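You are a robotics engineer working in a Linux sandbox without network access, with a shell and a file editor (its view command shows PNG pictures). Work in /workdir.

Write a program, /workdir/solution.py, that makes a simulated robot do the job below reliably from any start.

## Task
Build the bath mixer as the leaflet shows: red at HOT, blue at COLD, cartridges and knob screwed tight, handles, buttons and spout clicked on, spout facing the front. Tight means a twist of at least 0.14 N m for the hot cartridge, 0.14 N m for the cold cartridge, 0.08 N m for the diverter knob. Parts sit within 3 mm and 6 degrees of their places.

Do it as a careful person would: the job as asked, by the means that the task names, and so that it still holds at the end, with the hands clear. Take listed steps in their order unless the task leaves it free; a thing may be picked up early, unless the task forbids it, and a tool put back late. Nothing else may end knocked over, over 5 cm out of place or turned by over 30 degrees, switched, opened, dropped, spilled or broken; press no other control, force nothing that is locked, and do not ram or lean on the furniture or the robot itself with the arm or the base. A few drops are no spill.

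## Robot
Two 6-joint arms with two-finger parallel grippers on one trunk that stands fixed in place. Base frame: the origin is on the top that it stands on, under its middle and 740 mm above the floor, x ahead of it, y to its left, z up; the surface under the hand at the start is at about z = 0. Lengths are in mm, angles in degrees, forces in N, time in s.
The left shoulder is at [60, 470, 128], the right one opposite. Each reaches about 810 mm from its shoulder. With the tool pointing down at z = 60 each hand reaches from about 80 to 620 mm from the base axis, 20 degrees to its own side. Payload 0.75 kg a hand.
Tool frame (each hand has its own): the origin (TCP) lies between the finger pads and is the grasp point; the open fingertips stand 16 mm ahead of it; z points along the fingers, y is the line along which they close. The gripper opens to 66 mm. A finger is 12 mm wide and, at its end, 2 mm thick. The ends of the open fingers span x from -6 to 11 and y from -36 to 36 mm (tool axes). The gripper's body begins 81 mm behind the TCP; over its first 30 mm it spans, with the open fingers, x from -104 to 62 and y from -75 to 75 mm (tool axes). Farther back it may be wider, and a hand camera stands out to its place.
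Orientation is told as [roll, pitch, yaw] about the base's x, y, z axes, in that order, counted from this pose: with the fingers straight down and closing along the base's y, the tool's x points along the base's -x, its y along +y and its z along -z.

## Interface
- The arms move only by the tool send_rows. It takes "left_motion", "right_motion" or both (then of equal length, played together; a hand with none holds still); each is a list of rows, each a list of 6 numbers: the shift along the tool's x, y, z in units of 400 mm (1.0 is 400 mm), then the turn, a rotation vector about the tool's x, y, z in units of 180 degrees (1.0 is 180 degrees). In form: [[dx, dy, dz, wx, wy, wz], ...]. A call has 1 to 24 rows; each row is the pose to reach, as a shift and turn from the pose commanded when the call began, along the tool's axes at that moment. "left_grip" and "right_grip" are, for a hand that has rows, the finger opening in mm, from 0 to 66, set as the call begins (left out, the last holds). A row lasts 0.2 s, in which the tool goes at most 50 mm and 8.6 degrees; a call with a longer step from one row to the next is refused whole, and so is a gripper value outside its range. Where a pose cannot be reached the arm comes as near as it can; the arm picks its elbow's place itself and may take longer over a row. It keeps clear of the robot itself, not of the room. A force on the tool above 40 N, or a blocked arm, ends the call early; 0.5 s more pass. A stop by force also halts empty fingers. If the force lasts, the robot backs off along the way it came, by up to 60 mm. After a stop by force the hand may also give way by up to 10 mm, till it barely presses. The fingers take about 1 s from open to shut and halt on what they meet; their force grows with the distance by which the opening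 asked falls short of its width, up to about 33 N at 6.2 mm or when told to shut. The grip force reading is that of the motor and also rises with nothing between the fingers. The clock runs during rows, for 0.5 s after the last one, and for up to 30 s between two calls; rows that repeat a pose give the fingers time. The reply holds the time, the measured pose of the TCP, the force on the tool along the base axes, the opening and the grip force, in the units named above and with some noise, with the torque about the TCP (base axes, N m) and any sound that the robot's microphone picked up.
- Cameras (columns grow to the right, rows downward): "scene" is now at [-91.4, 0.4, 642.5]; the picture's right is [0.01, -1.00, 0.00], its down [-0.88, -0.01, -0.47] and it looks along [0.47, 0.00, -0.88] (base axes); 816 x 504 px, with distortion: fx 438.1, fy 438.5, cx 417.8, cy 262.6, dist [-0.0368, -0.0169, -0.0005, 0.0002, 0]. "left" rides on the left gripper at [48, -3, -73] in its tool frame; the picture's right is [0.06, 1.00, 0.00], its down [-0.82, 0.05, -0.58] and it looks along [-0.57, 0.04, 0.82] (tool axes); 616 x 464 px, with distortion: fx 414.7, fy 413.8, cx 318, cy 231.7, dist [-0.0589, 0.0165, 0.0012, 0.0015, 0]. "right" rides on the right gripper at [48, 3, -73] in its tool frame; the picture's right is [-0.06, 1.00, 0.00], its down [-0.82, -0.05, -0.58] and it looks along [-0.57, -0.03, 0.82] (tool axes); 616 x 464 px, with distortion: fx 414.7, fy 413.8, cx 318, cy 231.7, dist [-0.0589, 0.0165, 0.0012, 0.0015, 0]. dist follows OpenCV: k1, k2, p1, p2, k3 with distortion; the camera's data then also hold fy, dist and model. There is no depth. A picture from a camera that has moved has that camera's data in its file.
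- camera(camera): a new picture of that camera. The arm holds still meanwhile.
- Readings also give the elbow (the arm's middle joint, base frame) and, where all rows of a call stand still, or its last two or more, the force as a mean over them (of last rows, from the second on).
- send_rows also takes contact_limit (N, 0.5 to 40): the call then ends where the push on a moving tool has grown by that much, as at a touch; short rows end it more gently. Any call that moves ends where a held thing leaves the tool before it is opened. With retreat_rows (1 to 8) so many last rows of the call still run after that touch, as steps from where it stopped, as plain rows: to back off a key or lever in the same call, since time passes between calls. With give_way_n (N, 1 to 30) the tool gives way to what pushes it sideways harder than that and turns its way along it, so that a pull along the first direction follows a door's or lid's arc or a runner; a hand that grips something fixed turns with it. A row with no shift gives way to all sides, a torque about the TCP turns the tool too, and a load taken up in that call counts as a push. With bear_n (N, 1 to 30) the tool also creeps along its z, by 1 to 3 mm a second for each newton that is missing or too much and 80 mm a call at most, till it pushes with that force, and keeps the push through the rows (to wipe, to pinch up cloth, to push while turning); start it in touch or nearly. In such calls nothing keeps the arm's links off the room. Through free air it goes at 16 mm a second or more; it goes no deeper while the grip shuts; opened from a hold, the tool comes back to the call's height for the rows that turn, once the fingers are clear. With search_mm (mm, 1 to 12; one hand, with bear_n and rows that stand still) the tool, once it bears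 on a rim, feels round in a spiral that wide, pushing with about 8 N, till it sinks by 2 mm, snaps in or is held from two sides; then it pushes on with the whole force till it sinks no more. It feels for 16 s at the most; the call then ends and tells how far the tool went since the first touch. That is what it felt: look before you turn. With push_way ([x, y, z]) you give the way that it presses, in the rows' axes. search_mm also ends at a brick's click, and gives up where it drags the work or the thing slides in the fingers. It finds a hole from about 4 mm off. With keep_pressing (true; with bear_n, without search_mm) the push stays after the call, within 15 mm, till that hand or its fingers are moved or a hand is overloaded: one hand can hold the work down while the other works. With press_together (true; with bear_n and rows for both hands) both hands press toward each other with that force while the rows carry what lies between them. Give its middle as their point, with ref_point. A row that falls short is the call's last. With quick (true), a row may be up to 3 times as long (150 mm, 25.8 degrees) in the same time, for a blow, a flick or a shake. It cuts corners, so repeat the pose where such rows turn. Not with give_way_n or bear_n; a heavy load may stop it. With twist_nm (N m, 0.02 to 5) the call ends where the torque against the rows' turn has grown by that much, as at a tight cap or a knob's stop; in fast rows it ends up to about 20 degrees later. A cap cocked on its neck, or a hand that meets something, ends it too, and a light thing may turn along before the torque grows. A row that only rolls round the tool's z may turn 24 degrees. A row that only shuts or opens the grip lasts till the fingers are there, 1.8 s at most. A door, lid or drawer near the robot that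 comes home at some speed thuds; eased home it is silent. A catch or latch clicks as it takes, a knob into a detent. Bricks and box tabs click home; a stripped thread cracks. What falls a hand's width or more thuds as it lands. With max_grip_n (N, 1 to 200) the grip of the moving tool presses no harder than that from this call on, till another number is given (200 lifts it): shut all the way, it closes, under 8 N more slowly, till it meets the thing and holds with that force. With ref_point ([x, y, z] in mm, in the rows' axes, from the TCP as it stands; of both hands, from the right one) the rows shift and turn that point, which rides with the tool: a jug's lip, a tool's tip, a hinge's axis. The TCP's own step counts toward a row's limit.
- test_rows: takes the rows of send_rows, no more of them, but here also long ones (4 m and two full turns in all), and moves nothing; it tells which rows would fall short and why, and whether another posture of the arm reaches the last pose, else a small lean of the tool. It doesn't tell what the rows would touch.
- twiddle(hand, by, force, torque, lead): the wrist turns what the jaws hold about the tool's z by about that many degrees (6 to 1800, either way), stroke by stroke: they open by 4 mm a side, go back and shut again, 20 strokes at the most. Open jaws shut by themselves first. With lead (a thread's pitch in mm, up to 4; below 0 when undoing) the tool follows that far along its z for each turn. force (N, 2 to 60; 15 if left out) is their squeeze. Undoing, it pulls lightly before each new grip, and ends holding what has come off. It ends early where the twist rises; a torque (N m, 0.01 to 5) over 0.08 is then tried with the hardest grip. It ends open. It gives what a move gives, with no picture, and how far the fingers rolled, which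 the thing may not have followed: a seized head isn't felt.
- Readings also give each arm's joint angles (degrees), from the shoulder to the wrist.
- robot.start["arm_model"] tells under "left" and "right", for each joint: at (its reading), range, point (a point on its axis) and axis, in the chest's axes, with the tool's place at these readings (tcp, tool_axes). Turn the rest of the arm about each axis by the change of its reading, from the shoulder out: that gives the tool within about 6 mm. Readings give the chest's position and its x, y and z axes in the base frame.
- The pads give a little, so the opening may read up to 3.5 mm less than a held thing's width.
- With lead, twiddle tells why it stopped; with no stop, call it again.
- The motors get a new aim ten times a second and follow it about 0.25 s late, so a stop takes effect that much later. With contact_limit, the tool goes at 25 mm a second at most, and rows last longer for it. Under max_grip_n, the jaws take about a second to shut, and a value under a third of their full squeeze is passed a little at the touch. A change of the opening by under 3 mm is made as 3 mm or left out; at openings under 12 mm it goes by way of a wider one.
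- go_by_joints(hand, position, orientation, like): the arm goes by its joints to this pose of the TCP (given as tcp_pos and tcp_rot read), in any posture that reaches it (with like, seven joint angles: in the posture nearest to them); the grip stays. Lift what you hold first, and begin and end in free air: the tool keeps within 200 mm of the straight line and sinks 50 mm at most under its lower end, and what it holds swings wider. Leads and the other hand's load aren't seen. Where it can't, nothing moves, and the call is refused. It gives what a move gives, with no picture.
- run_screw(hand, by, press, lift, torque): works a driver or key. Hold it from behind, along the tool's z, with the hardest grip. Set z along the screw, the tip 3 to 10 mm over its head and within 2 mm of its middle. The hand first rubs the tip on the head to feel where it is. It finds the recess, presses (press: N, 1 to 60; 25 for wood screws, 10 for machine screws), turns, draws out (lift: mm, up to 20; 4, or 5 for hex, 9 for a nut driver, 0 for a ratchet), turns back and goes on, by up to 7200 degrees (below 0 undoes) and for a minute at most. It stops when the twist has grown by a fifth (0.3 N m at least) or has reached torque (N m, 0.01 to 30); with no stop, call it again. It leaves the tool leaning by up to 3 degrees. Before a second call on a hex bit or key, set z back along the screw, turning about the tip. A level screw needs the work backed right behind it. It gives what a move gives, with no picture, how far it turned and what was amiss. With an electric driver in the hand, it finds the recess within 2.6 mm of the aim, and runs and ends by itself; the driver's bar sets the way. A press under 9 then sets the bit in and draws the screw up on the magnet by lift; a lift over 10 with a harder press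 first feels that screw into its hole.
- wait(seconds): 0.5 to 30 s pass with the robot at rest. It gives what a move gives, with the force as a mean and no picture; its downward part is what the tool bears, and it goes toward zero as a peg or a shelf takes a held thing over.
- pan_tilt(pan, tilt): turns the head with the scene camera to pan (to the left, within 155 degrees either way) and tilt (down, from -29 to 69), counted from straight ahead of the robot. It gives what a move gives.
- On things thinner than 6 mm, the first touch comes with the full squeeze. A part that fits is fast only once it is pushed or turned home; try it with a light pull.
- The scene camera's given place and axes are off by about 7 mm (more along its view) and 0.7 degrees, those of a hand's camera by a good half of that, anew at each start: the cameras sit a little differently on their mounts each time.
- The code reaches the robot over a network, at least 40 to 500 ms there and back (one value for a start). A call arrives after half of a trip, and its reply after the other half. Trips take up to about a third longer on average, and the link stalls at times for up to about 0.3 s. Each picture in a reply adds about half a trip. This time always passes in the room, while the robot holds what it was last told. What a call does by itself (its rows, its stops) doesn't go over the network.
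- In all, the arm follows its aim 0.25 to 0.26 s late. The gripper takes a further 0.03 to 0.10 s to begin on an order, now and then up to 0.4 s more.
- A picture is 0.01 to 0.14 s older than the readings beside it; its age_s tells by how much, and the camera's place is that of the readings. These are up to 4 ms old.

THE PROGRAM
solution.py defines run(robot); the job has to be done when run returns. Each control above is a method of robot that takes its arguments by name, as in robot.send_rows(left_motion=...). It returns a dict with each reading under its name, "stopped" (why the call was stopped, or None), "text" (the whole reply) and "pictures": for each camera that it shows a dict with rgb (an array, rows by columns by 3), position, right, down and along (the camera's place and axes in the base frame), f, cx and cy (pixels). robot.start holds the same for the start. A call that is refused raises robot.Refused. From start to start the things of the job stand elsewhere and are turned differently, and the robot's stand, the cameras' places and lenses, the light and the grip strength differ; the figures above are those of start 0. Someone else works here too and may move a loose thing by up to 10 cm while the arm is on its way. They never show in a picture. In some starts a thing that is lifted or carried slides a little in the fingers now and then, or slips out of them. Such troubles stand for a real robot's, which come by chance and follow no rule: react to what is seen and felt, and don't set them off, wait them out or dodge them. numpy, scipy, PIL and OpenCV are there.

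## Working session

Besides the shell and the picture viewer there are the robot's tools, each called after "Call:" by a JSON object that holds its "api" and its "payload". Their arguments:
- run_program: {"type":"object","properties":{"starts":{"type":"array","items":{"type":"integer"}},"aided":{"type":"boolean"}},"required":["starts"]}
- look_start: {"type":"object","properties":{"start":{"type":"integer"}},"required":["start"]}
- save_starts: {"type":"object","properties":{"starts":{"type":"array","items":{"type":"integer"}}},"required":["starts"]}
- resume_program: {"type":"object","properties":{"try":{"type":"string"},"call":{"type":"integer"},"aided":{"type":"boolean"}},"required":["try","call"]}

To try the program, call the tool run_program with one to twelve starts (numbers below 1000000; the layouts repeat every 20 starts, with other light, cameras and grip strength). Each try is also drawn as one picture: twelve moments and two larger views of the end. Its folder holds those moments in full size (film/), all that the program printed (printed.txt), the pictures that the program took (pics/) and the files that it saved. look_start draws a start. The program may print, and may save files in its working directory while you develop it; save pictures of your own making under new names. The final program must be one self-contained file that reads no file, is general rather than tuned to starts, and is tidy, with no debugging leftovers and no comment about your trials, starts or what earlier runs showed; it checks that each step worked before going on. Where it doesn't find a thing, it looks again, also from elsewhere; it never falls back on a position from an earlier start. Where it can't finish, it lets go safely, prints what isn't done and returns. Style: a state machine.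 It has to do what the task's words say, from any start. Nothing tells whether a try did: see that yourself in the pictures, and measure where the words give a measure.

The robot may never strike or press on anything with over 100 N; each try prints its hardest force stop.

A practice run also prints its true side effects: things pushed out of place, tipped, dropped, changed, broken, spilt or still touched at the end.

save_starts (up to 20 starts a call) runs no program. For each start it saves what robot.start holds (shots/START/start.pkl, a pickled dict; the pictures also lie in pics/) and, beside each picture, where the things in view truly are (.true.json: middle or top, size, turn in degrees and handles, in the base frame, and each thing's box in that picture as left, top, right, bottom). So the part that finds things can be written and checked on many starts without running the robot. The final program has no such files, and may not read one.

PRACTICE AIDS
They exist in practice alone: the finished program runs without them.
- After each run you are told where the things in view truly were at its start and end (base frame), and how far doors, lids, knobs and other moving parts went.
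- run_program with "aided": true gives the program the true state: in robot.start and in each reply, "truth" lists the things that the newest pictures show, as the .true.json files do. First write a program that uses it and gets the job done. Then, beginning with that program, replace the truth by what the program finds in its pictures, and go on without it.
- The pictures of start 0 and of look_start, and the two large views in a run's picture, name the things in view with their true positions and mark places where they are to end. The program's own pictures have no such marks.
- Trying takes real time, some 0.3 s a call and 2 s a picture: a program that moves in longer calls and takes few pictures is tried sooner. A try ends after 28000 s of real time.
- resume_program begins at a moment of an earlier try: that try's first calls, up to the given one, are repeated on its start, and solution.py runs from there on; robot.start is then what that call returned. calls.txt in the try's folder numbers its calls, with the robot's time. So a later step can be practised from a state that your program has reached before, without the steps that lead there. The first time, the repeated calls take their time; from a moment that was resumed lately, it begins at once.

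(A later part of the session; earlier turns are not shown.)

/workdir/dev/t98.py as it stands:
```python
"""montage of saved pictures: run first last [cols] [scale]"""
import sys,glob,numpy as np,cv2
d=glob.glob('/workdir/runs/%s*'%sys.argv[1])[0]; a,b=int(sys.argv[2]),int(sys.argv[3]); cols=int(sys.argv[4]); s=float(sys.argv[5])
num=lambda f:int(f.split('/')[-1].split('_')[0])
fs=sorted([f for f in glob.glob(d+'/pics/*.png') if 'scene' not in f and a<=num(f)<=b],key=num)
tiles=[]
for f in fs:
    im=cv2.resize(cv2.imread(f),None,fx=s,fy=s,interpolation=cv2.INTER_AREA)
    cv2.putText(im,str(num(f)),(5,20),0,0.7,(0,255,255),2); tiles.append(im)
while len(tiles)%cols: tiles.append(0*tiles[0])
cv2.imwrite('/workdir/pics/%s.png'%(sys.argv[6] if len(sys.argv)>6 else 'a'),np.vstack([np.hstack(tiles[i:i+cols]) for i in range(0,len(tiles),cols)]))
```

```bash
cd /workdir; for r in runs/072*; do echo == $r; awk '/diverter knob/{f=1} f{print}' $r/dev.txt | grep -E "leant|reach|inserted|check" | cut -c1-220 | head -32; grep tighten $r/dev.txt | tail -2; grep leant $r/dev.txt | grep -v "leant 0.0"; done
```

```text
== runs/072_start208
420 leant 1.50 [54.2 52.2 29.5 -2.1 92.7 -12.4]
423 leant 1.50 [54.2 52.3 29.4 -2.1 92.8 -12.3]
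429 leant 1.50 [54.2 52.1 29.6 -2.1 92.7 -12.3]
429 inserted [0.6 1.0 -0.2] -0.24 
504 check [0.2 0.1 0.8] -2.57 0.66 0.66 0.00 True
496 tighten -143.3 0.15 0.16 26.5 
497 tighten -141.0 0.19 0.16 26.5 
420 leant 1.50 [54.2 52.2 29.5 -2.1 92.7 -12.4]
423 leant 1.50 [54.2 52.3 29.4 -2.1 92.8 -12.3]
429 leant 1.50 [54.2 52.1 29.6 -2.1 92.7 -12.3]
== runs/072_start350
420 leant 1.50 [53.4 52.1 29.8 -0.5 93.3 -0.2]
422 leant 1.50 [53.4 52.0 30.0 -0.5 93.1 -0.2]
428 leant 1.50 [53.4 51.9 30.2 -0.5 93.0 -0.2]
428 inserted [0.6 0.6 0.2] 0.18 
504 check [0.2 0.3 0.7] -11.2 0.72 0.72 0.00 True
496 tighten -133.3 0.15 0.16 26.5 
497 tighten -130.8 0.17 0.16 26.5 
420 leant 1.50 [53.4 52.1 29.8 -0.5 93.3 -0.2]
422 leant 1.50 [53.4 52.0 30.0 -0.5 93.1 -0.2]
428 leant 1.50 [53.4 51.9 30.2 -0.5 93.0 -0.2]
== runs/072_start370
463 leant 0.00 [54.5 46.1 41.6 -3.5 83.6 -158.7]
471 leant 0.00 [54.5 45.9 42.0 -3.5 83.4 -158.6]
471 inserted [-0.3 -0.3 0.4] 0.44 
553 check [0.3 -0.2 2.1] 2.21 0.60 0.43 0.00 True
547 tighten -141.8 0.16 0.15 25.9 
548 tighten -141.1 0.16 0.15 25.9 
== runs/072_start408
383 leant 1.50 [54.3 52.3 29.3 -2.2 92.8 -12.4]
385 leant 1.50 [54.3 53.1 27.4 -2.2 94.1 -12.5]
392 leant 1.50 [54.3 53.1 27.4 -2.1 94.1 -12.6]
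392 inserted [-0.8 -0.6 6.1] 6.1 
395 leant 1.50 [54.3 55.8 22.1 -2.1 97.5 -12.7]
395 inserted [0.7 0.8 -0.1] -0.13 
477 check [-0.0 0.0 0.8] 12.1 0.68 0.68 0.00 True
469 tighten -128.2 0.16 0.17 26.3 
470 tighten -126.1 0.18 0.17 26.3 
383 leant 1.50 [54.3 52.3 29.3 -2.2 92.8 -12.4]
385 leant 1.50 [54.3 53.1 27.4 -2.2 94.1 -12.5]
392 leant 1.50 [54.3 53.1 27.4 -2.1 94.1 -12.6]
395 leant 1.50 [54.3 55.8 22.1 -2.1 97.5 -12.7]
```

```bash
cd /workdir/dev; sed -i "/#D dev('leant'/d" src/70_job.py; python3 build.py final; cd ..; awk 'length>120' solution.py; python3 -m pyflakes solution.py 2>&1 | head; grep -n "dev\b\|#D\|open(" solution.py | grep -v "arm.open\|def open"; diff solution.py dev/final_071.py; cp solution.py dev/final_073.py; cp -r dev/src dev/src_073
```

```text
python3.13: No module named pyflakes
1462,1468d1461
< def leaning(arm, tool, pivot, most, rise=0.0):
<     """The tool leant about the pivot by as little as lets the arm reach it at that rise, and by less than most."""
<     axis = unit(np.cross(Z, arm.chain.shoulder - tool.p))
<     poses = (tool.turned(rotation(lean * axis), pivot) for lean in np.arange(0, most, 1.5))
<     return next((pose for pose in poses if arm.reaches(pose.shifted(rise * Z))), tool)
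< 
< 
1475c1468,1470
<     return leaning(arm, tool, tool(TIPS * Z), back / 6)
---
>     axis = unit(np.cross(Z, arm.chain.shoulder - tool.p))
>     leaning = (tool.turned(rotation(lean * axis), tool(TIPS * Z)) for lean in np.arange(0, back / 6, 1.5))
>     return next((pose for pose in leaning if arm.reaches(pose)), tool)
1898,1899c1893
<         rise, ahead = 10 + 15 * (self.troubles % 4), unit(arm.tool.R[:, 0] * [1, 1, 0])
<         shifts = rise * Z + np.arange(-40, 65, 5)[:, None] * ahead
---
>         shifts = (10 + 15 * (self.troubles % 4)) * Z + np.arange(-40, 65, 5)[:, None] * unit(arm.tool.R[:, 0] * [1, 1, 0])
1913,1914c1907
<         tool = plan.target @ Pose(R=rotation(turned * Z)) @ self.held.inv()
<         return leaning(self.arm, tool, plan.target.p, 4, plan.step.over - plan.step.rest + HOVER / 2)
---
>         return plan.target @ Pose(R=rotation(turned * Z)) @ self.held.inv()
```

Call:
{"api": "run_program", "payload": {"starts": [410,411,412,413,414,415,416,417,418,419,420,421]}}

```text
start 410: the program ran to its end; ended at 1295 s after 810 calls; force stops 0; side effects: none; picture: runs/073_start410/film.png
truly, at the start (base frame, mm): valve seat middle [297.0, 469.0, 6.0], turned 129.0 degrees; valve shroud middle [170.0, 33.0, 14.0], turned -132.0 degrees; valve seat middle [261.0, 389.0, 6.0], turned 58.0 degrees; valve shroud middle [499.0, 13.0, 14.0], turned 67.0 degrees; spout collar middle [195.0, -80.0, 6.0], turned -96.0 degrees; hot cartridge middle [509.0, 414.0, 35.0], turned -116.0 degrees; hot cross handle middle [168.0, 261.0, 14.0], turned -128.0 degrees; hot index button middle [462.0, 320.0, 20.0], turned -116.0 degrees; cold cartridge middle [484.0, 365.0, 35.0], turned -116.0 degrees; cold cross handle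 middle [348.0, 296.0, 14.0], turned -63.0 degrees; cold index button middle [442.0, 279.0, 20.0], turned -116.0 degrees; bath spout middle [419.0, -311.0, 62.0], turned -119.0 degrees; diverter knob middle [155.0, -161.0, 15.0], turned 72.0 degrees; bath mixer body middle [370.0, 0.0, 42.0], turned -90.0 degrees; cartridge block middle [475.0, 347.0, 9.0], turned -116.0 degrees; spout block middle [420.0, -312.0, 36.0], turned -119.0 degrees
truly, at the end (base frame, mm): valve shroud middle [359.0, 90.0, 92.0], turned -131.0 degrees; valve shroud middle [358.0, -90.0, 92.0], turned 20.0 degrees; spout collar middle [358.0, 0.0, 84.0], turned -75.0 degrees; hot cross handle middle [358.0, 90.0, 122.0], turned -91.0 degrees; hot index button middle [358.0, 90.0, 137.0], turned -177.0 degrees; cold cross handle middle [358.0, -90.0, 122.0], turned -178.0 degrees; cold index button middle [358.0, -90.0, 137.0], turned -144.0 degrees; bath spout middle [316.0, -1.0, 123.0], turned -89.0 degrees; diverter knob middle [413.0, 0.0, 85.0], turned 52.0 degrees
hot valve seat: mounted
cold valve seat: mounted
hot cartridge: mounted
cold cartridge: mounted
hot shroud: mounted
cold shroud: no grip: the hand was 9 mm off, the jaws 62 mm apart
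cold shroud: mounted
diverter knob: mounted
hot handle: mounted
cold handle: mounted
hot button: mounted
cold button: mounted
collar: mounted
spout: mounted
The mixer is built.

start 411: the program ran to its end; ended at 1638 s after 942 calls; force stops 0; side effects: none; picture: runs/073_start411/film.png
truly, at the start (base frame, mm): valve seat middle [381.0, 367.0, 6.0], turned -34.0 degrees; valve shroud middle [275.0, 249.0, 14.0], turned -118.0 degrees; valve seat middle [190.0, -87.0, 6.0], turned 152.0 degrees; valve shroud middle [515.0, -68.0, 14.0], turned -165.0 degrees; spout collar middle [196.0, -142.0, 6.0], turned 118.0 degrees; hot cartridge middle [420.0, 265.0, 35.0], turned -60.0 degrees; hot cross handle middle [197.0, 240.0, 14.0], turned 96.0 degrees; hot index button middle [472.0, 174.0, 20.0], turned -60.0 degrees; cold cartridge middle [447.0, 217.0, 35.0], turned -60.0 degrees; cold cross handle middle [315.0, 134.0, 14.0], turned -94.0 degrees; cold index button middle [495.0, 135.0, 20.0], turned -60.0 degrees; bath spout middle [480.0, -428.0, 62.0], turned -90.0 degrees; diverter knob middle [364.0, -429.0, 15.0], turned -71.0 degrees; bath mixer body middle [370.0, -150.0, 42.0], turned -90.0 degrees; cartridge block middle [457.0, 200.0, 9.0], turned -60.0 degrees; spout block middle [482.0, -428.0, 36.0], turned -90.0 degrees
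truly, at the end (base frame, mm): valve shroud middle [358.0, -59.0, 92.0], turned 82.0 degrees; valve shroud middle [358.0, -240.0, 92.0], turned -145.0 degrees; spout collar middle [358.0, -149.0, 84.0], turned 97.0 degrees; hot cross handle middle [358.0, -60.0, 122.0], turned -90.0 degrees; hot index button middle [358.0, -60.0, 137.0], turned 119.0 degrees; cold cross handle middle [358.0, -240.0, 122.0], turned -179.0 degrees; cold index button middle [358.0, -240.0, 137.0], turned 180.0 degrees; bath spout middle [316.0, -150.0, 123.0], turned -89.0 degrees; diverter knob middle [413.0, -150.0, 85.0], turned 60.0 degrees; spout block middle [481.0, -428.0, 36.0], turned -90.0 degrees
hot valve seat: the part is not pressed home
hot valve seat: the part is not pressed home
hot valve seat: the part is not pressed home
hot valve seat: mounted
cold valve seat: mounted
hot cartridge: mounted
cold cartridge: mounted
hot shroud: mounted
cold shroud: mounted
diverter knob: mounted
hot handle: mounted
cold handle: mounted
hot button: mounted
cold button: mounted
collar: mounted
spout: mounted
The mixer is built.

start 412: the program ran to its end; ended at 1295 s after 812 calls; force stops 0; side effects: none; picture: runs/073_start412/film.png
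truly, at the start (base frame, mm): valve seat middle [129.0, 184.0, 6.0], turned -86.0 degrees; valve shroud middle [272.0, 388.0, 14.0], turned 173.0 degrees; valve seat middle [499.0, 115.0, 6.0], turned -178.0 degrees; valve shroud middle [456.0, 171.0, 14.0], turned 164.0 degrees; spout collar middle [142.0, -194.0, 6.0], turned -121.0 degrees; hot cartridge middle [364.0, 318.0, 35.0], turned -100.0 degrees; hot cross handle middle [174.0, 336.0, 14.0], turned -54.0 degrees; hot index button middle [345.0, 214.0, 20.0], turned -100.0 degrees; cold cartridge middle [354.0, 264.0, 35.0], turned -100.0 degrees; cold cross handle middle [199.0, 138.0, 14.0], turned -99.0 degrees; cold index button middle [337.0, 170.0, 20.0], turned -100.0 degrees; diverter knob middle [132.0, -337.0, 15.0], turned 4.0 degrees; bath mixer body middle [370.0, -50.0, 42.0], turned -90.0 degrees; cartridge block middle [351.0, 244.0, 9.0], turned -100.0 degrees; spout block middle [414.0, -339.0, 36.0], turned -126.0 degrees; mixer leaflet middle [675.0, -183.0, 133.0], turned -79.0 degrees
truly, at the end (base frame, mm): valve shroud middle [359.0, 40.0, 92.0], turned 133.0 degrees; valve shroud middle [357.0, -141.0, 92.0], turned 126.0 degrees; spout collar middle [358.0, -50.0, 84.0], turned -141.0 degrees; hot cross handle middle [358.0, 40.0, 122.0], turned -2.0 degrees; hot index button middle [358.0, 40.0, 137.0], turned -118.0 degrees; cold cross handle middle [358.0, -140.0, 122.0], turned -179.0 degrees; cold index button middle [358.0, -140.0, 137.0], turned -139.0 degrees; bath spout middle [316.0, -50.0, 123.0], turned -90.0 degrees; diverter knob middle [413.0, -50.0, 85.0], turned 97.0 degrees
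hot valve seat: mounted
cold valve seat: mounted
hot cartridge: mounted
cold cartridge: mounted
hot shroud: mounted
cold shroud: mounted
diverter knob: mounted
hot handle: mounted
cold handle: mounted
hot button: mounted
cold button: mounted
collar: mounted
spout: mounted
The mixer is built.

start 413: the program ran to its end; ended at 1396 s after 814 calls; force stops 0; side effects: none; picture: runs/073_start413/film.png
truly, at the start (base frame, mm): valve seat middle [227.0, 246.0, 6.0], turned -45.0 degrees; valve shroud middle [444.0, 236.0, 14.0], turned 11.0 degrees; valve seat middle [425.0, 92.0, 6.0], turned -111.0 degrees; valve shroud middle [167.0, -115.0, 14.0], turned -171.0 degrees; spout collar middle [164.0, -334.0, 6.0], turned 10.0 degrees; hot cartridge middle [350.0, 308.0, 35.0], turned -91.0 degrees; hot cross handle middle [159.0, 299.0, 14.0], turned 4.0 degrees; hot index button middle [347.0, 203.0, 20.0], turned -91.0 degrees; cold cartridge middle [348.0, 253.0, 35.0], turned -91.0 degrees; cold cross handle middle [185.0, 96.0, 14.0], turned -105.0 degrees; cold index button middle [346.0, 158.0, 20.0], turned -91.0 degrees; bath spout middle [352.0, -318.0, 62.0], turned -98.0 degrees; diverter knob middle [236.0, -279.0, 15.0], turned -111.0 degrees; bath mixer body middle [320.0, -50.0, 42.0], turned -90.0 degrees; cartridge block middle [348.0, 233.0, 9.0], turned -91.0 degrees; mixer leaflet middle [560.0, -154.0, 133.0], turned -86.0 degrees
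truly, at the end (base frame, mm): valve shroud middle [309.0, 40.0, 92.0], turned -27.0 degrees; valve shroud middle [309.0, -140.0, 92.0], turned -179.0 degrees; spout collar middle [308.0, -51.0, 84.0], turned 10.0 degrees; hot cross handle middle [308.0, 40.0, 122.0], turned -2.0 degrees; hot index button middle [308.0, 40.0, 137.0], turned -111.0 degrees; cold cross handle middle [308.0, -140.0, 122.0], turned 0.0 degrees; cold index button middle [308.0, -140.0, 137.0], turned -130.0 degrees; bath spout middle [266.0, -51.0, 123.0], turned -89.0 degrees; diverter knob middle [363.0, -50.0, 85.0], turned 71.0 degrees; spout block middle [352.0, -318.0, 36.0], turned -98.0 degrees
hot valve seat: mounted
cold valve seat: mounted
hot cartridge: the part slipped out of the hand
hot cartridge: mounted
cold cartridge: mounted
hot shroud: mounted
cold shroud: the part is not as it was seen
cold shroud: mounted
diverter knob: mounted
hot handle: mounted
cold handle: mounted
hot button: mounted
cold button: mounted
collar: mounted
spout: the part did not come along
spout: mounted
The mixer is built.

start 414: the program ran to its end; ended at 1238 s after 811 calls; force stops 0; side effects: none; picture: runs/073_start414/film.png
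truly, at the start (base frame, mm): valve seat middle [396.0, 396.0, 6.0], turned 55.0 degrees; valve shroud middle [196.0, 72.0, 14.0], turned -159.0 degrees; valve seat middle [224.0, -14.0, 6.0], turned -13.0 degrees; valve shroud middle [235.0, -165.0, 14.0], turned 50.0 degrees; spout collar middle [191.0, -76.0, 6.0], turned -53.0 degrees; hot cartridge middle [409.0, 325.0, 35.0], turned -111.0 degrees; hot cross handle middle [239.0, 337.0, 14.0], turned -55.0 degrees; hot index button middle [371.0, 227.0, 20.0], turned -111.0 degrees; cold cartridge middle [389.0, 274.0, 35.0], turned -111.0 degrees; cold cross handle middle [215.0, 156.0, 14.0], turned -120.0 degrees; cold index button middle [354.0, 186.0, 20.0], turned -111.0 degrees; bath spout middle [486.0, -286.0, 62.0], turned -80.0 degrees; diverter knob middle [172.0, -389.0, 15.0], turned -112.0 degrees; bath mixer body middle [370.0, -50.0, 42.0], turned -90.0 degrees; cartridge block middle [382.0, 255.0, 9.0], turned -111.0 degrees; mixer leaflet middle [621.0, 16.0, 133.0], turned -98.0 degrees
truly, at the end (base frame, mm): valve shroud middle [358.0, 40.0, 92.0], turned -154.0 degrees; valve shroud middle [358.0, -140.0, 92.0], turned 48.0 degrees; spout collar middle [358.0, -51.0, 84.0], turned -53.0 degrees; hot cross handle middle [358.0, 40.0, 122.0], turned -89.0 degrees; hot index button middle [358.0, 40.0, 137.0], turned -133.0 degrees; cold cross handle middle [358.0, -140.0, 122.0], turned -178.0 degrees; cold index button middle [358.0, -140.0, 137.0], turned -132.0 degrees; bath spout middle [316.0, -49.0, 123.0], turned -91.0 degrees; diverter knob middle [413.0, -50.0, 85.0], turned 63.0 degrees
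hot valve seat: mounted
cold valve seat: mounted
hot cartridge: the part slipped out of the hand
hot cartridge: mounted
cold cartridge: the part slipped out of the hand
cold cartridge: mounted
hot shroud: mounted
cold shroud: mounted
diverter knob: mounted
hot handle: mounted
cold handle: mounted
hot button: mounted
cold button: mounted
collar: mounted
spout: mounted
The mixer is built.

start 415: the program ran to its end; ended at 1434 s after 873 calls; force stops 0; side effects: none; picture: runs/073_start415/film.png
truly, at the start (base frame, mm): valve seat middle [395.0, 140.0, 6.0], turned -127.0 degrees; valve shroud middle [216.0, 233.0, 14.0], turned 100.0 degrees; valve seat middle [506.0, 244.0, 6.0], turned -58.0 degrees; valve shroud middle [518.0, 145.0, 14.0], turned 65.0 degrees; spout collar middle [307.0, -499.0, 6.0], turned -151.0 degrees; hot cartridge middle [396.0, 361.0, 35.0], turned -86.0 degrees; hot cross handle middle [196.0, 316.0, 14.0], turned 129.0 degrees; hot index button middle [402.0, 256.0, 20.0], turned -86.0 degrees; cold cartridge middle [399.0, 306.0, 35.0], turned -86.0 degrees; cold cross handle middle [155.0, 104.0, 14.0], turned -106.0 degrees; cold index button middle [405.0, 211.0, 20.0], turned -86.0 degrees; bath spout middle [469.0, -298.0, 62.0], turned -108.0 degrees; diverter knob middle [322.0, -326.0, 15.0], turned 167.0 degrees; bath mixer body middle [370.0, -50.0, 42.0], turned -90.0 degrees; cartridge block middle [400.0, 286.0, 9.0], turned -86.0 degrees; spout block middle [471.0, -298.0, 36.0], turned -108.0 degrees
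truly, at the end (base frame, mm): valve shroud middle [357.0, 39.0, 92.0], turned 100.0 degrees; valve shroud middle [358.0, -140.0, 92.0], turned 42.0 degrees; spout collar middle [358.0, -50.0, 84.0], turned -94.0 degrees; hot cross handle middle [358.0, 40.0, 122.0], turned 90.0 degrees; hot index button middle [358.0, 40.0, 137.0], turned -126.0 degrees; cold cross handle middle [358.0, -140.0, 122.0], turned 0.0 degrees; cold index button middle [358.0, -140.0, 137.0], turned 79.0 degrees; bath spout middle [316.0, -51.0, 123.0], turned -89.0 degrees; diverter knob middle [413.0, -50.0, 85.0], turned -80.0 degrees
hot valve seat: mounted
cold valve seat: mounted
hot cartridge: mounted
cold cartridge: mounted
hot shroud: mounted
cold shroud: mounted
diverter knob: mounted
hot handle: mounted
cold handle: mounted
hot button: mounted
cold button: no grip: the hand was 1 mm off, the jaws 0 mm apart
cold button: the part is not as it was seen
cold button: the part is not in sight
cold button: mounted
collar: mounted
spout: mounted
The mixer is built.

start 416: the program ran to its end; ended at 1213 s after 763 calls; force stops 0; side effects: none; picture: runs/073_start416/film.png
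truly, at the start (base frame, mm): valve seat middle [260.0, 210.0, 6.0], turned -69.0 degrees; valve shroud middle [391.0, 429.0, 14.0], turned 127.0 degrees; valve seat middle [493.0, 5.0, 6.0], turned 166.0 degrees; valve shroud middle [195.0, -27.0, 14.0], turned 178.0 degrees; spout collar middle [126.0, -222.0, 6.0], turned 45.0 degrees; hot cartridge middle [349.0, 322.0, 35.0], turned -53.0 degrees; hot cross handle middle [158.0, 269.0, 14.0], turned -124.0 degrees; hot index button middle [412.0, 238.0, 20.0], turned -53.0 degrees; cold cartridge middle [382.0, 278.0, 35.0], turned -53.0 degrees; cold cross handle middle [200.0, 65.0, 14.0], turned -59.0 degrees; cold index button middle [440.0, 202.0, 20.0], turned -53.0 degrees; bath spout middle [455.0, -330.0, 62.0], turned -79.0 degrees; diverter knob middle [285.0, -412.0, 15.0], turned 48.0 degrees; bath mixer body middle [370.0, -100.0, 42.0], turned -90.0 degrees; spout block middle [456.0, -329.0, 36.0], turned -79.0 degrees; cartridge block middle [394.0, 262.0, 9.0], turned -53.0 degrees
truly, at the end (base frame, mm): valve shroud middle [358.0, -11.0, 92.0], turned 82.0 degrees; valve shroud middle [357.0, -190.0, 92.0], turned 180.0 degrees; spout collar middle [359.0, -100.0, 84.0], turned 25.0 degrees; hot cross handle middle [358.0, -10.0, 122.0], turned 91.0 degrees; hot index button middle [358.0, -10.0, 137.0], turned -87.0 degrees; cold cross handle middle [358.0, -190.0, 122.0], turned -91.0 degrees; cold index button middle [358.0, -190.0, 137.0], turned -79.0 degrees; bath spout middle [316.0, -100.0, 123.0], turned -90.0 degrees; diverter knob middle [413.0, -100.0, 85.0], turned -140.0 degrees
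hot valve seat: mounted
cold valve seat: mounted
hot cartridge: mounted
cold cartridge: mounted
hot shroud: mounted
cold shroud: mounted
diverter knob: mounted
hot handle: mounted
cold handle: mounted
hot button: mounted
cold button: mounted
collar: mounted
spout: mounted
The mixer is built.

start 417: the program ran to its end; ended at 1343 s after 743 calls; force stops 0; side effects: none; picture: runs/073_start417/film.png
truly, at the start (base frame, mm): valve seat middle [533.0, 321.0, 6.0], turned -142.0 degrees; valve shroud middle [168.0, 0.0, 14.0], turned -147.0 degrees; valve seat middle [251.0, 327.0, 6.0], turned -123.0 degrees; valve shroud middle [231.0, 83.0, 14.0], turned -112.0 degrees; spout collar middle [160.0, -325.0, 6.0], turned -32.0 degrees; hot cartridge middle [347.0, 311.0, 35.0], turned -94.0 degrees; hot cross handle middle [170.0, 256.0, 14.0], turned -87.0 degrees; hot index button middle [340.0, 206.0, 20.0], turned -94.0 degrees; cold cartridge middle [343.0, 256.0, 35.0], turned -94.0 degrees; cold cross handle middle [250.0, 205.0, 14.0], turned -91.0 degrees; cold index button middle [337.0, 161.0, 20.0], turned -94.0 degrees; bath spout middle [494.0, -343.0, 62.0], turned -92.0 degrees; diverter knob middle [328.0, -253.0, 15.0], turned -92.0 degrees; bath mixer body middle [370.0, -50.0, 42.0], turned -90.0 degrees; cartridge block middle [342.0, 236.0, 9.0], turned -94.0 degrees; mixer leaflet middle [604.0, 62.0, 133.0], turned -94.0 degrees
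truly, at the end (base frame, mm): valve shroud middle [357.0, -140.0, 92.0], turned -149.0 degrees; valve shroud middle [357.0, 41.0, 92.0], turned -111.0 degrees; spout collar middle [358.0, -49.0, 84.0], turned -32.0 degrees; hot cross handle middle [358.0, 40.0, 122.0], turned -89.0 degrees; hot index button middle [358.0, 40.0, 137.0], turned -113.0 degrees; cold cross handle middle [358.0, -140.0, 122.0], turned -179.0 degrees; cold index button middle [358.0, -140.0, 137.0], turned -134.0 degrees; bath spout middle [316.0, -50.0, 123.0], turned -90.0 degrees; diverter knob middle [413.0, -50.0, 85.0], turned 88.0 degrees
hot valve seat: mounted
cold valve seat: mounted
hot cartridge: mounted
cold cartridge: mounted
hot shroud: mounted
cold shroud: mounted
diverter knob: mounted
hot handle: mounted
cold handle: mounted
hot button: mounted
cold button: mounted
collar: mounted
spout: mounted
The mixer is built.

start 418: the program ran to its end; ended at 1242 s after 807 calls; force stops 0; side effects: none; picture: runs/073_start418/film.png
truly, at the start (base frame, mm): valve seat middle [461.0, 228.0, 6.0], turned 56.0 degrees; valve shroud middle [307.0, 471.0, 14.0], turned 117.0 degrees; valve seat middle [190.0, 284.0, 6.0], turned 122.0 degrees; valve shroud middle [518.0, 456.0, 14.0], turned -142.0 degrees; spout collar middle [214.0, -54.0, 6.0], turned 121.0 degrees; hot cartridge middle [342.0, 379.0, 35.0], turned -74.0 degrees; hot cross handle middle [202.0, 356.0, 14.0], turned -107.0 degrees; hot index button middle [370.0, 278.0, 20.0], turned -74.0 degrees; cold cartridge middle [357.0, 326.0, 35.0], turned -74.0 degrees; cold cross handle middle [123.0, 192.0, 14.0], turned -117.0 degrees; cold index button middle [382.0, 234.0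, 20.0], turned -74.0 degrees; bath spout middle [386.0, -285.0, 62.0], turned -123.0 degrees; diverter knob middle [145.0, -342.0, 15.0], turned -128.0 degrees; bath mixer body middle [370.0, 0.0, 42.0], turned -90.0 degrees; cartridge block middle [362.0, 307.0, 9.0], turned -74.0 degrees; spout block middle [388.0, -286.0, 36.0], turned -123.0 degrees
truly, at the end (base frame, mm): valve shroud middle [357.0, 90.0, 92.0], turned 57.0 degrees; valve shroud middle [357.0, -90.0, 92.0], turned 162.0 degrees; spout collar middle [357.0, -1.0, 84.0], turned 101.0 degrees; hot cross handle middle [358.0, 90.0, 122.0], turned -91.0 degrees; hot index button middle [358.0, 90.0, 137.0], turned -114.0 degrees; cold cross handle middle [358.0, -90.0, 122.0], turned 178.0 degrees; cold index button middle [358.0, -90.0, 137.0], turned -113.0 degrees; bath spout middle [316.0, -1.0, 123.0], turned -89.0 degrees; diverter knob middle [413.0, 0.0, 85.0], turned 13.0 degrees
hot valve seat: mounted
cold valve seat: mounted
hot cartridge: mounted
cold cartridge: mounted
hot shroud: mounted
cold shroud: mounted
diverter knob: mounted
hot handle: mounted
cold handle: mounted
hot button: mounted
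cold button: the part is not pressed home
cold button: mounted
collar: mounted
spout: mounted
The mixer is built.

start 419: the program ran to its end; ended at 1294 s after 797 calls; force stops 0; side effects: none; picture: runs/073_start419/film.png
truly, at the start (base frame, mm): valve seat middle [135.0, 142.0, 6.0], turned 117.0 degrees; valve shroud middle [499.0, 230.0, 14.0], turned 117.0 degrees; valve seat middle [543.0, 77.0, 6.0], turned 113.0 degrees; valve shroud middle [388.0, 442.0, 14.0], turned -19.0 degrees; spout collar middle [217.0, 59.0, 6.0], turned -74.0 degrees; hot cartridge middle [403.0, 348.0, 35.0], turned -88.0 degrees; hot cross handle middle [252.0, 345.0, 14.0], turned -92.0 degrees; hot index button middle [407.0, 243.0, 20.0], turned -88.0 degrees; cold cartridge middle [405.0, 293.0, 35.0], turned -88.0 degrees; cold cross handle middle [256.0, 191.0, 14.0], turned -119.0 degrees; cold index button middle [409.0, 198.0, 20.0], turned -88.0 degrees; bath spout middle [437.0, -344.0, 62.0], turned -101.0 degrees; diverter knob middle [241.0, -427.0, 15.0], turned -173.0 degrees; bath mixer body middle [370.0, -50.0, 42.0], turned -90.0 degrees; cartridge block middle [406.0, 273.0, 9.0], turned -88.0 degrees; spout block middle [439.0, -344.0, 36.0], turned -101.0 degrees
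truly, at the end (base frame, mm): valve shroud middle [359.0, -140.0, 92.0], turned 78.0 degrees; valve shroud middle [358.0, 41.0, 92.0], turned -78.0 degrees; spout collar middle [358.0, -50.0, 84.0], turned -93.0 degrees; hot cross handle middle [358.0, 40.0, 122.0], turned -91.0 degrees; hot index button middle [358.0, 40.0, 137.0], turned -127.0 degrees; cold cross handle middle [358.0, -140.0, 122.0], turned -179.0 degrees; cold index button middle [358.0, -140.0, 137.0], turned -126.0 degrees; bath spout middle [316.0, -50.0, 123.0], turned -90.0 degrees; diverter knob middle [413.0, -50.0, 85.0], turned -34.0 degrees
hot valve seat: mounted
cold valve seat: mounted
hot cartridge: mounted
cold cartridge: mounted
hot shroud: mounted
cold shroud: mounted
diverter knob: mounted
hot handle: mounted
cold handle: mounted
hot button: mounted
cold button: mounted
collar: the part is not under the hand
collar: the part is not as it was seen
collar: mounted
spout: mounted
The mixer is built.

start 420: the program ran to its end; ended at 1339 s after 753 calls; force stops 0; side effects: none; picture: runs/073_start420/film.png
truly, at the start (base frame, mm): valve seat middle [215.0, 263.0, 6.0], turned 162.0 degrees; valve shroud middle [194.0, 44.0, 14.0], turned 112.0 degrees; valve seat middle [307.0, 92.0, 6.0], turned -126.0 degrees; valve shroud middle [171.0, -77.0, 14.0], turned 25.0 degrees; spout collar middle [205.0, -167.0, 6.0], turned 15.0 degrees; hot cartridge middle [308.0, 306.0, 35.0], turned -97.0 degrees; hot cross handle middle [128.0, 258.0, 14.0], turned -54.0 degrees; hot index button middle [295.0, 202.0, 20.0], turned -97.0 degrees; cold cartridge middle [301.0, 252.0, 35.0], turned -97.0 degrees; cold cross handle middle [175.0, 145.0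, 14.0], turned -108.0 degrees; cold index button middle [289.0, 158.0, 20.0], turned -97.0 degrees; bath spout middle [325.0, -335.0, 62.0], turned -108.0 degrees; diverter knob middle [219.0, -390.0, 15.0], turned -146.0 degrees; bath mixer body middle [320.0, -100.0, 42.0], turned -90.0 degrees; cartridge block middle [298.0, 232.0, 9.0], turned -97.0 degrees; spout block middle [327.0, -336.0, 36.0], turned -108.0 degrees
truly, at the end (base frame, mm): valve shroud middle [308.0, -10.0, 92.0], turned -30.0 degrees; valve shroud middle [309.0, -189.0, 92.0], turned 25.0 degrees; spout collar middle [308.0, -99.0, 84.0], turned -106.0 degrees; hot cross handle middle [308.0, -10.0, 122.0], turned -2.0 degrees; hot index button middle [308.0, -10.0, 137.0], turned -117.0 degrees; cold cross handle middle [308.0, -190.0, 122.0], turned -178.0 degrees; cold index button middle [308.0, -190.0, 137.0], turned -138.0 degrees; bath spout middle [266.0, -100.0, 123.0], turned -90.0 degrees; diverter knob middle [363.0, -100.0, 85.0], turned 42.0 degrees; spout block middle [326.0, -337.0, 36.0], turned -109.0 degrees
hot valve seat: mounted
cold valve seat: mounted
hot cartridge: mounted
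cold cartridge: mounted
hot shroud: mounted
cold shroud: mounted
diverter knob: mounted
hot handle: mounted
cold handle: mounted
hot button: mounted
cold button: mounted
collar: mounted
spout: mounted
The mixer is built.

start 421: the program ran to its end; ended at 1559 s after 846 calls; force stops 0; side effects: none; picture: runs/073_start421/film.png
truly, at the start (base frame, mm): valve seat middle [469.0, 150.0, 6.0], turned 105.0 degrees; valve shroud middle [526.0, 240.0, 14.0], turned -83.0 degrees; valve seat middle [264.0, 302.0, 6.0], turned -25.0 degrees; valve shroud middle [213.0, 92.0, 14.0], turned -138.0 degrees; spout collar middle [220.0, -194.0, 6.0], turned 45.0 degrees; hot cartridge middle [399.0, 348.0, 35.0], turned -89.0 degrees; hot cross handle middle [134.0, 287.0, 14.0], turned -127.0 degrees; hot index button middle [401.0, 243.0, 20.0], turned -89.0 degrees; cold cartridge middle [400.0, 293.0, 35.0], turned -89.0 degrees; cold cross handle middle [252.0, 203.0, 14.0], turned -86.0 degrees; cold index button middle [402.0, 198.0, 20.0], turned -89.0 degrees; bath spout middle [400.0, -443.0, 13.0], turned 38.0 degrees; diverter knob middle [105.0, -347.0, 15.0], turned -180.0 degrees; bath mixer body middle [370.0, -50.0, 42.0], turned -90.0 degrees; cartridge block middle [400.0, 273.0, 9.0], turned -89.0 degrees; mixer leaflet middle [643.0, -68.0, 133.0], turned -82.0 degrees
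truly, at the end (base frame, mm): valve shroud middle [358.0, 40.0, 92.0], turned -125.0 degrees; valve shroud middle [358.0, -141.0, 92.0], turned -161.0 degrees; spout collar middle [357.0, -49.0, 84.0], turned 44.0 degrees; hot cross handle middle [358.0, 40.0, 122.0], turned -91.0 degrees; hot index button middle [358.0, 40.0, 137.0], turned -110.0 degrees; cold cross handle middle [358.0, -140.0, 122.0], turned -179.0 degrees; cold index button middle [358.0, -140.0, 137.0], turned -120.0 degrees; bath spout middle [316.0, -50.0, 123.0], turned -90.0 degrees; diverter knob middle [413.0, -50.0, 85.0], turned -100.0 degrees
hot valve seat: mounted
cold valve seat: mounted
hot cartridge: mounted
cold cartridge: mounted
hot shroud: mounted
cold shroud: mounted
diverter knob: mounted
hot handle: mounted
cold handle: mounted
hot button: mounted
cold button: mounted
collar: mounted
spout: mounted
The mixer is built.
```

```bash
cd /workdir; ls runs/073_start411/pics/*.png | sed 's/.*\///' | sort -n | head -70 | tr '\n' ' '; python3 dev/t98.py 073_start411 25 290 7 0.44 a
```

```text
000_left.png 000_right.png 000_scene.png 008_scene.png 012_left.png 015_left.png 022_right.png 025_right.png 030_scene.png 037_left.png 044_left.png 056_left.png 062_left.png 078_left.png 084_left.png 089_left.png 107_left.png 131_left.png 154_left.png 162_right.png 164_right.png 173_right.png 177_right.png 187_right.png 191_right.png 198_left.png 200_left.png 209_left.png 213_left.png 234_right.png 236_right.png 247_right.png 253_right.png 260_right.png 309_right.png 318_left.png 320_left.png 331_left.png 335_left.png 354_right.png 356_right.png 366_right.png 370_right.png 375_right.png 430_right.png 438_left.png 441_left.png 447_left.png 452_left.png 471_right.png 473_right.png 482_right.png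 486_right.png 496_right.png 500_right.png 505_right.png 507_right.png 516_right.png 520_right.png 532_right.png 536_right.png 542_right.png 546_right.png 552_right.png 557_right.png 558_right.png 559_right.png 571_right.png 574_right.png 643_right.png 
```

View /workdir/pics/a.png

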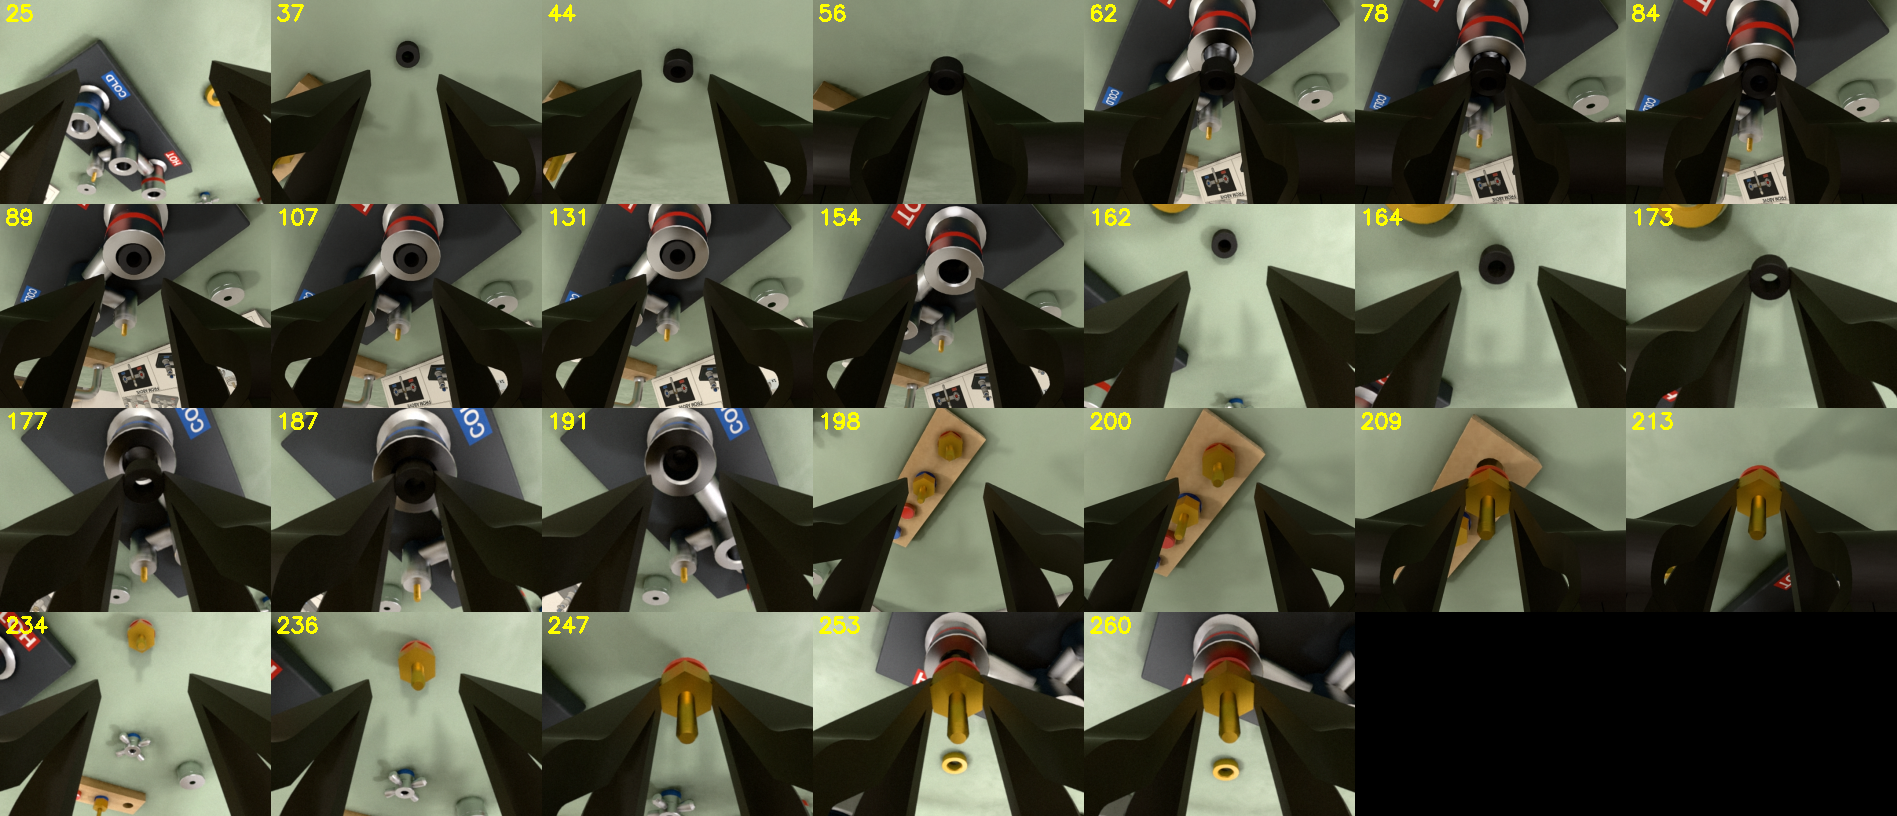

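```bash
cd /workdir; python3 - <<'E'
import cv2,numpy as np
d='runs/073_start411/pics/'
t=[]
for n,c in (('089_left',(303,120)),('107_left',(318,120)),('131_left',(308,115)),('154_left',(320,150)),('191_right',(314,125)),('253_right',(325,100))):
    im=cv2.imread(d+n+'.png'); x,y=c
    cr=im[max(y-90,0):max(y-90,0)+180,x-90:x+90]
    cr=(255*(cr/255.)**0.5).astype(np.uint8)
    cr=cv2.resize(cr,None,fx=3,fy=3,interpolation=cv2.INTER_CUBIC); cv2.putText(cr,n,(5,20),0,0.7,(0,255,255),2); t.append(cr)
cv2.imwrite('pics/a.png',np.vstack([np.hstack(t[:3]),np.hstack(t[3:])]))
E
sed -n 76,156p runs/073_start411/calls.txt | cut -c1-160 | head -90; grep -n "SEAT" dev/src/35_parts.py; sed -n 1,60p dev/src/35_parts.py
```

```text
76 160.3 s send_rows
77 161.7 s send_rows
78 163.4 s send_rows
79 164.6 s send_rows
80 166.3 s send_rows
81 167.4 s send_rows
82 168.8 s send_rows
83 169.9 s send_rows
84 171.9 s send_rows
85 173.0 s send_rows
86 173.3 s camera
87 175.1 s send_rows
88 176.4 s send_rows
89 177.8 s send_rows
90 178.9 s send_rows
91 180.1 s send_rows
92 181.2 s send_rows
93 182.3 s send_rows
94 183.5 s send_rows
95 184.6 s send_rows
96 186.8 s send_rows
97 188.5 s send_rows
98 190.2 s send_rows
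99 191.4 s send_rows
100 192.5 s send_rows
101 194.3 s send_rows
102 195.4 s send_rows
103 196.7 s send_rows
104 197.9 s send_rows
105 199.8 s send_rows
106 201.0 s send_rows
107 201.2 s camera
108 202.9 s send_rows
109 204.3 s send_rows
110 205.6 s send_rows
111 206.7 s send_rows
112 208.1 s send_rows
113 209.2 s send_rows
114 210.3 s send_rows
115 211.5 s send_rows
116 213.3 s send_rows
117 215.0 s send_rows
118 216.2 s send_rows
119 217.9 s send_rows
120 219.2 s send_rows
121 221.0 s send_rows
122 222.7 s send_rows
123 223.8 s send_rows
124 225.2 s send_rows
125 226.3 s send_rows
126 228.5 s send_rows
127 229.8 s send_rows
128 230.1 s camera
129 240.0 s send_rows
130 243.3 s send_rows
131 248.9 s send_rows
132 252.8 s send_rows
133 254.2 s send_rows
134 254.4 s camera
135 260.2 s send_rows
136 260.4 s camera
137 262.0 s send_rows
138 263.3 s send_rows
139 264.4 s send_rows
140 265.6 s send_rows
141 267.0 s send_rows
142 268.3 s send_rows
143 269.7 s send_rows
144 269.9 s camera
145 272.2 s send_rows
146 275.1 s send_rows
147 276.5 s send_rows
148 276.7 s camera
149 278.4 s send_rows
150 279.8 s send_rows
151 280.9 s send_rows
152 282.1 s send_rows
153 283.2 s send_rows
154 284.9 s send_rows
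155 286.1 s send_rows
156 287.4 s send_rows
78:SEAT = Shape("valve seat", 12, [Rod.post(9.65, 0, 12)],
136:         SEAT: 2, SHROUD: 2, HANDLE: 2}
# ---------------------------------------------------------------- the loose things
# A thing's frame lies at the foot of its axis, with z up as it is mounted.

RED, BLUE = 1, -1


@dataclass(eq=False)
class Shape:
    """What a thing looks like and how it is held."""
    name: str
    height: float
    solids: list
    edges: list                 # curves that are fixed on it
    rounds: list                # rods, with their end radius, whose flanks show
    paints: dict                # for each of its paints, points that have it
    marked: np.ndarray = None   # points that are red or blue
    period: float = 0.0         # turned by this angle it looks the same; 0 if it is round
    width: float = 0.0          # between the jaws
    tips: float = 0.0           # how high on it the fingertips are
    seat: float = 3.4           # where along the tool's x its axis lies
    jaws: float = 0.0           # the tool's yaw on it, give or take the period
    crown: tuple = ()           # the opening and the height at which fingertips can push it down
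    fallen: tuple = ()          # rotation vectors that tip it into the other ways in which it can lie

    def outline(self, eye):
        edges = np.vstack(self.edges)
        curves = [flanks(rod, eye, flank_points(rod, eye), end_r) for rod, end_r in self.rounds]
        across = np.abs(edges[:, 3:] @ unit(eye - self.middle)) < 0.92
        return seen_past(np.vstack([edges[across], *curves]), self.solids, eye)

    def at(self, pose):
        return [solid.at(pose) for solid in self.solids]

    @cached_property
    def hull(self):
        return np.vstack([solid.skin() for solid in self.solids])

    @cached_property
    def span(self):
        return float(np.ptp(self.hull, axis=0).max())

    @cached_property
    def middle(self):
        return (self.hull.min(0) + self.hull.max(0)) / 2

    def resting(self, R, level=0.0):
        """Its pose, with its middle over the origin, when it lies on that level with these axes."""
        return Pose(Z * (level - (self.hull @ R.T)[:, 2].min()) - R @ self.middle * [1, 1, 0], R)


def flank_points(rod, eye):
    """How many points to set on a flank; close to the eye, they go by the angle that it fills."""
    sight = eye - rod.middle
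    angle = norm(np.cross(rod.b - rod.a, sight)) / (sight @ sight)
    return max(2, int(40 * angle if norm(sight) < 100 else rod.length / 4))


def spokes(points):
    return [(Rod(a * [0.42, 0.42, 1], a, 3.6), 5.25) for a in points]
```

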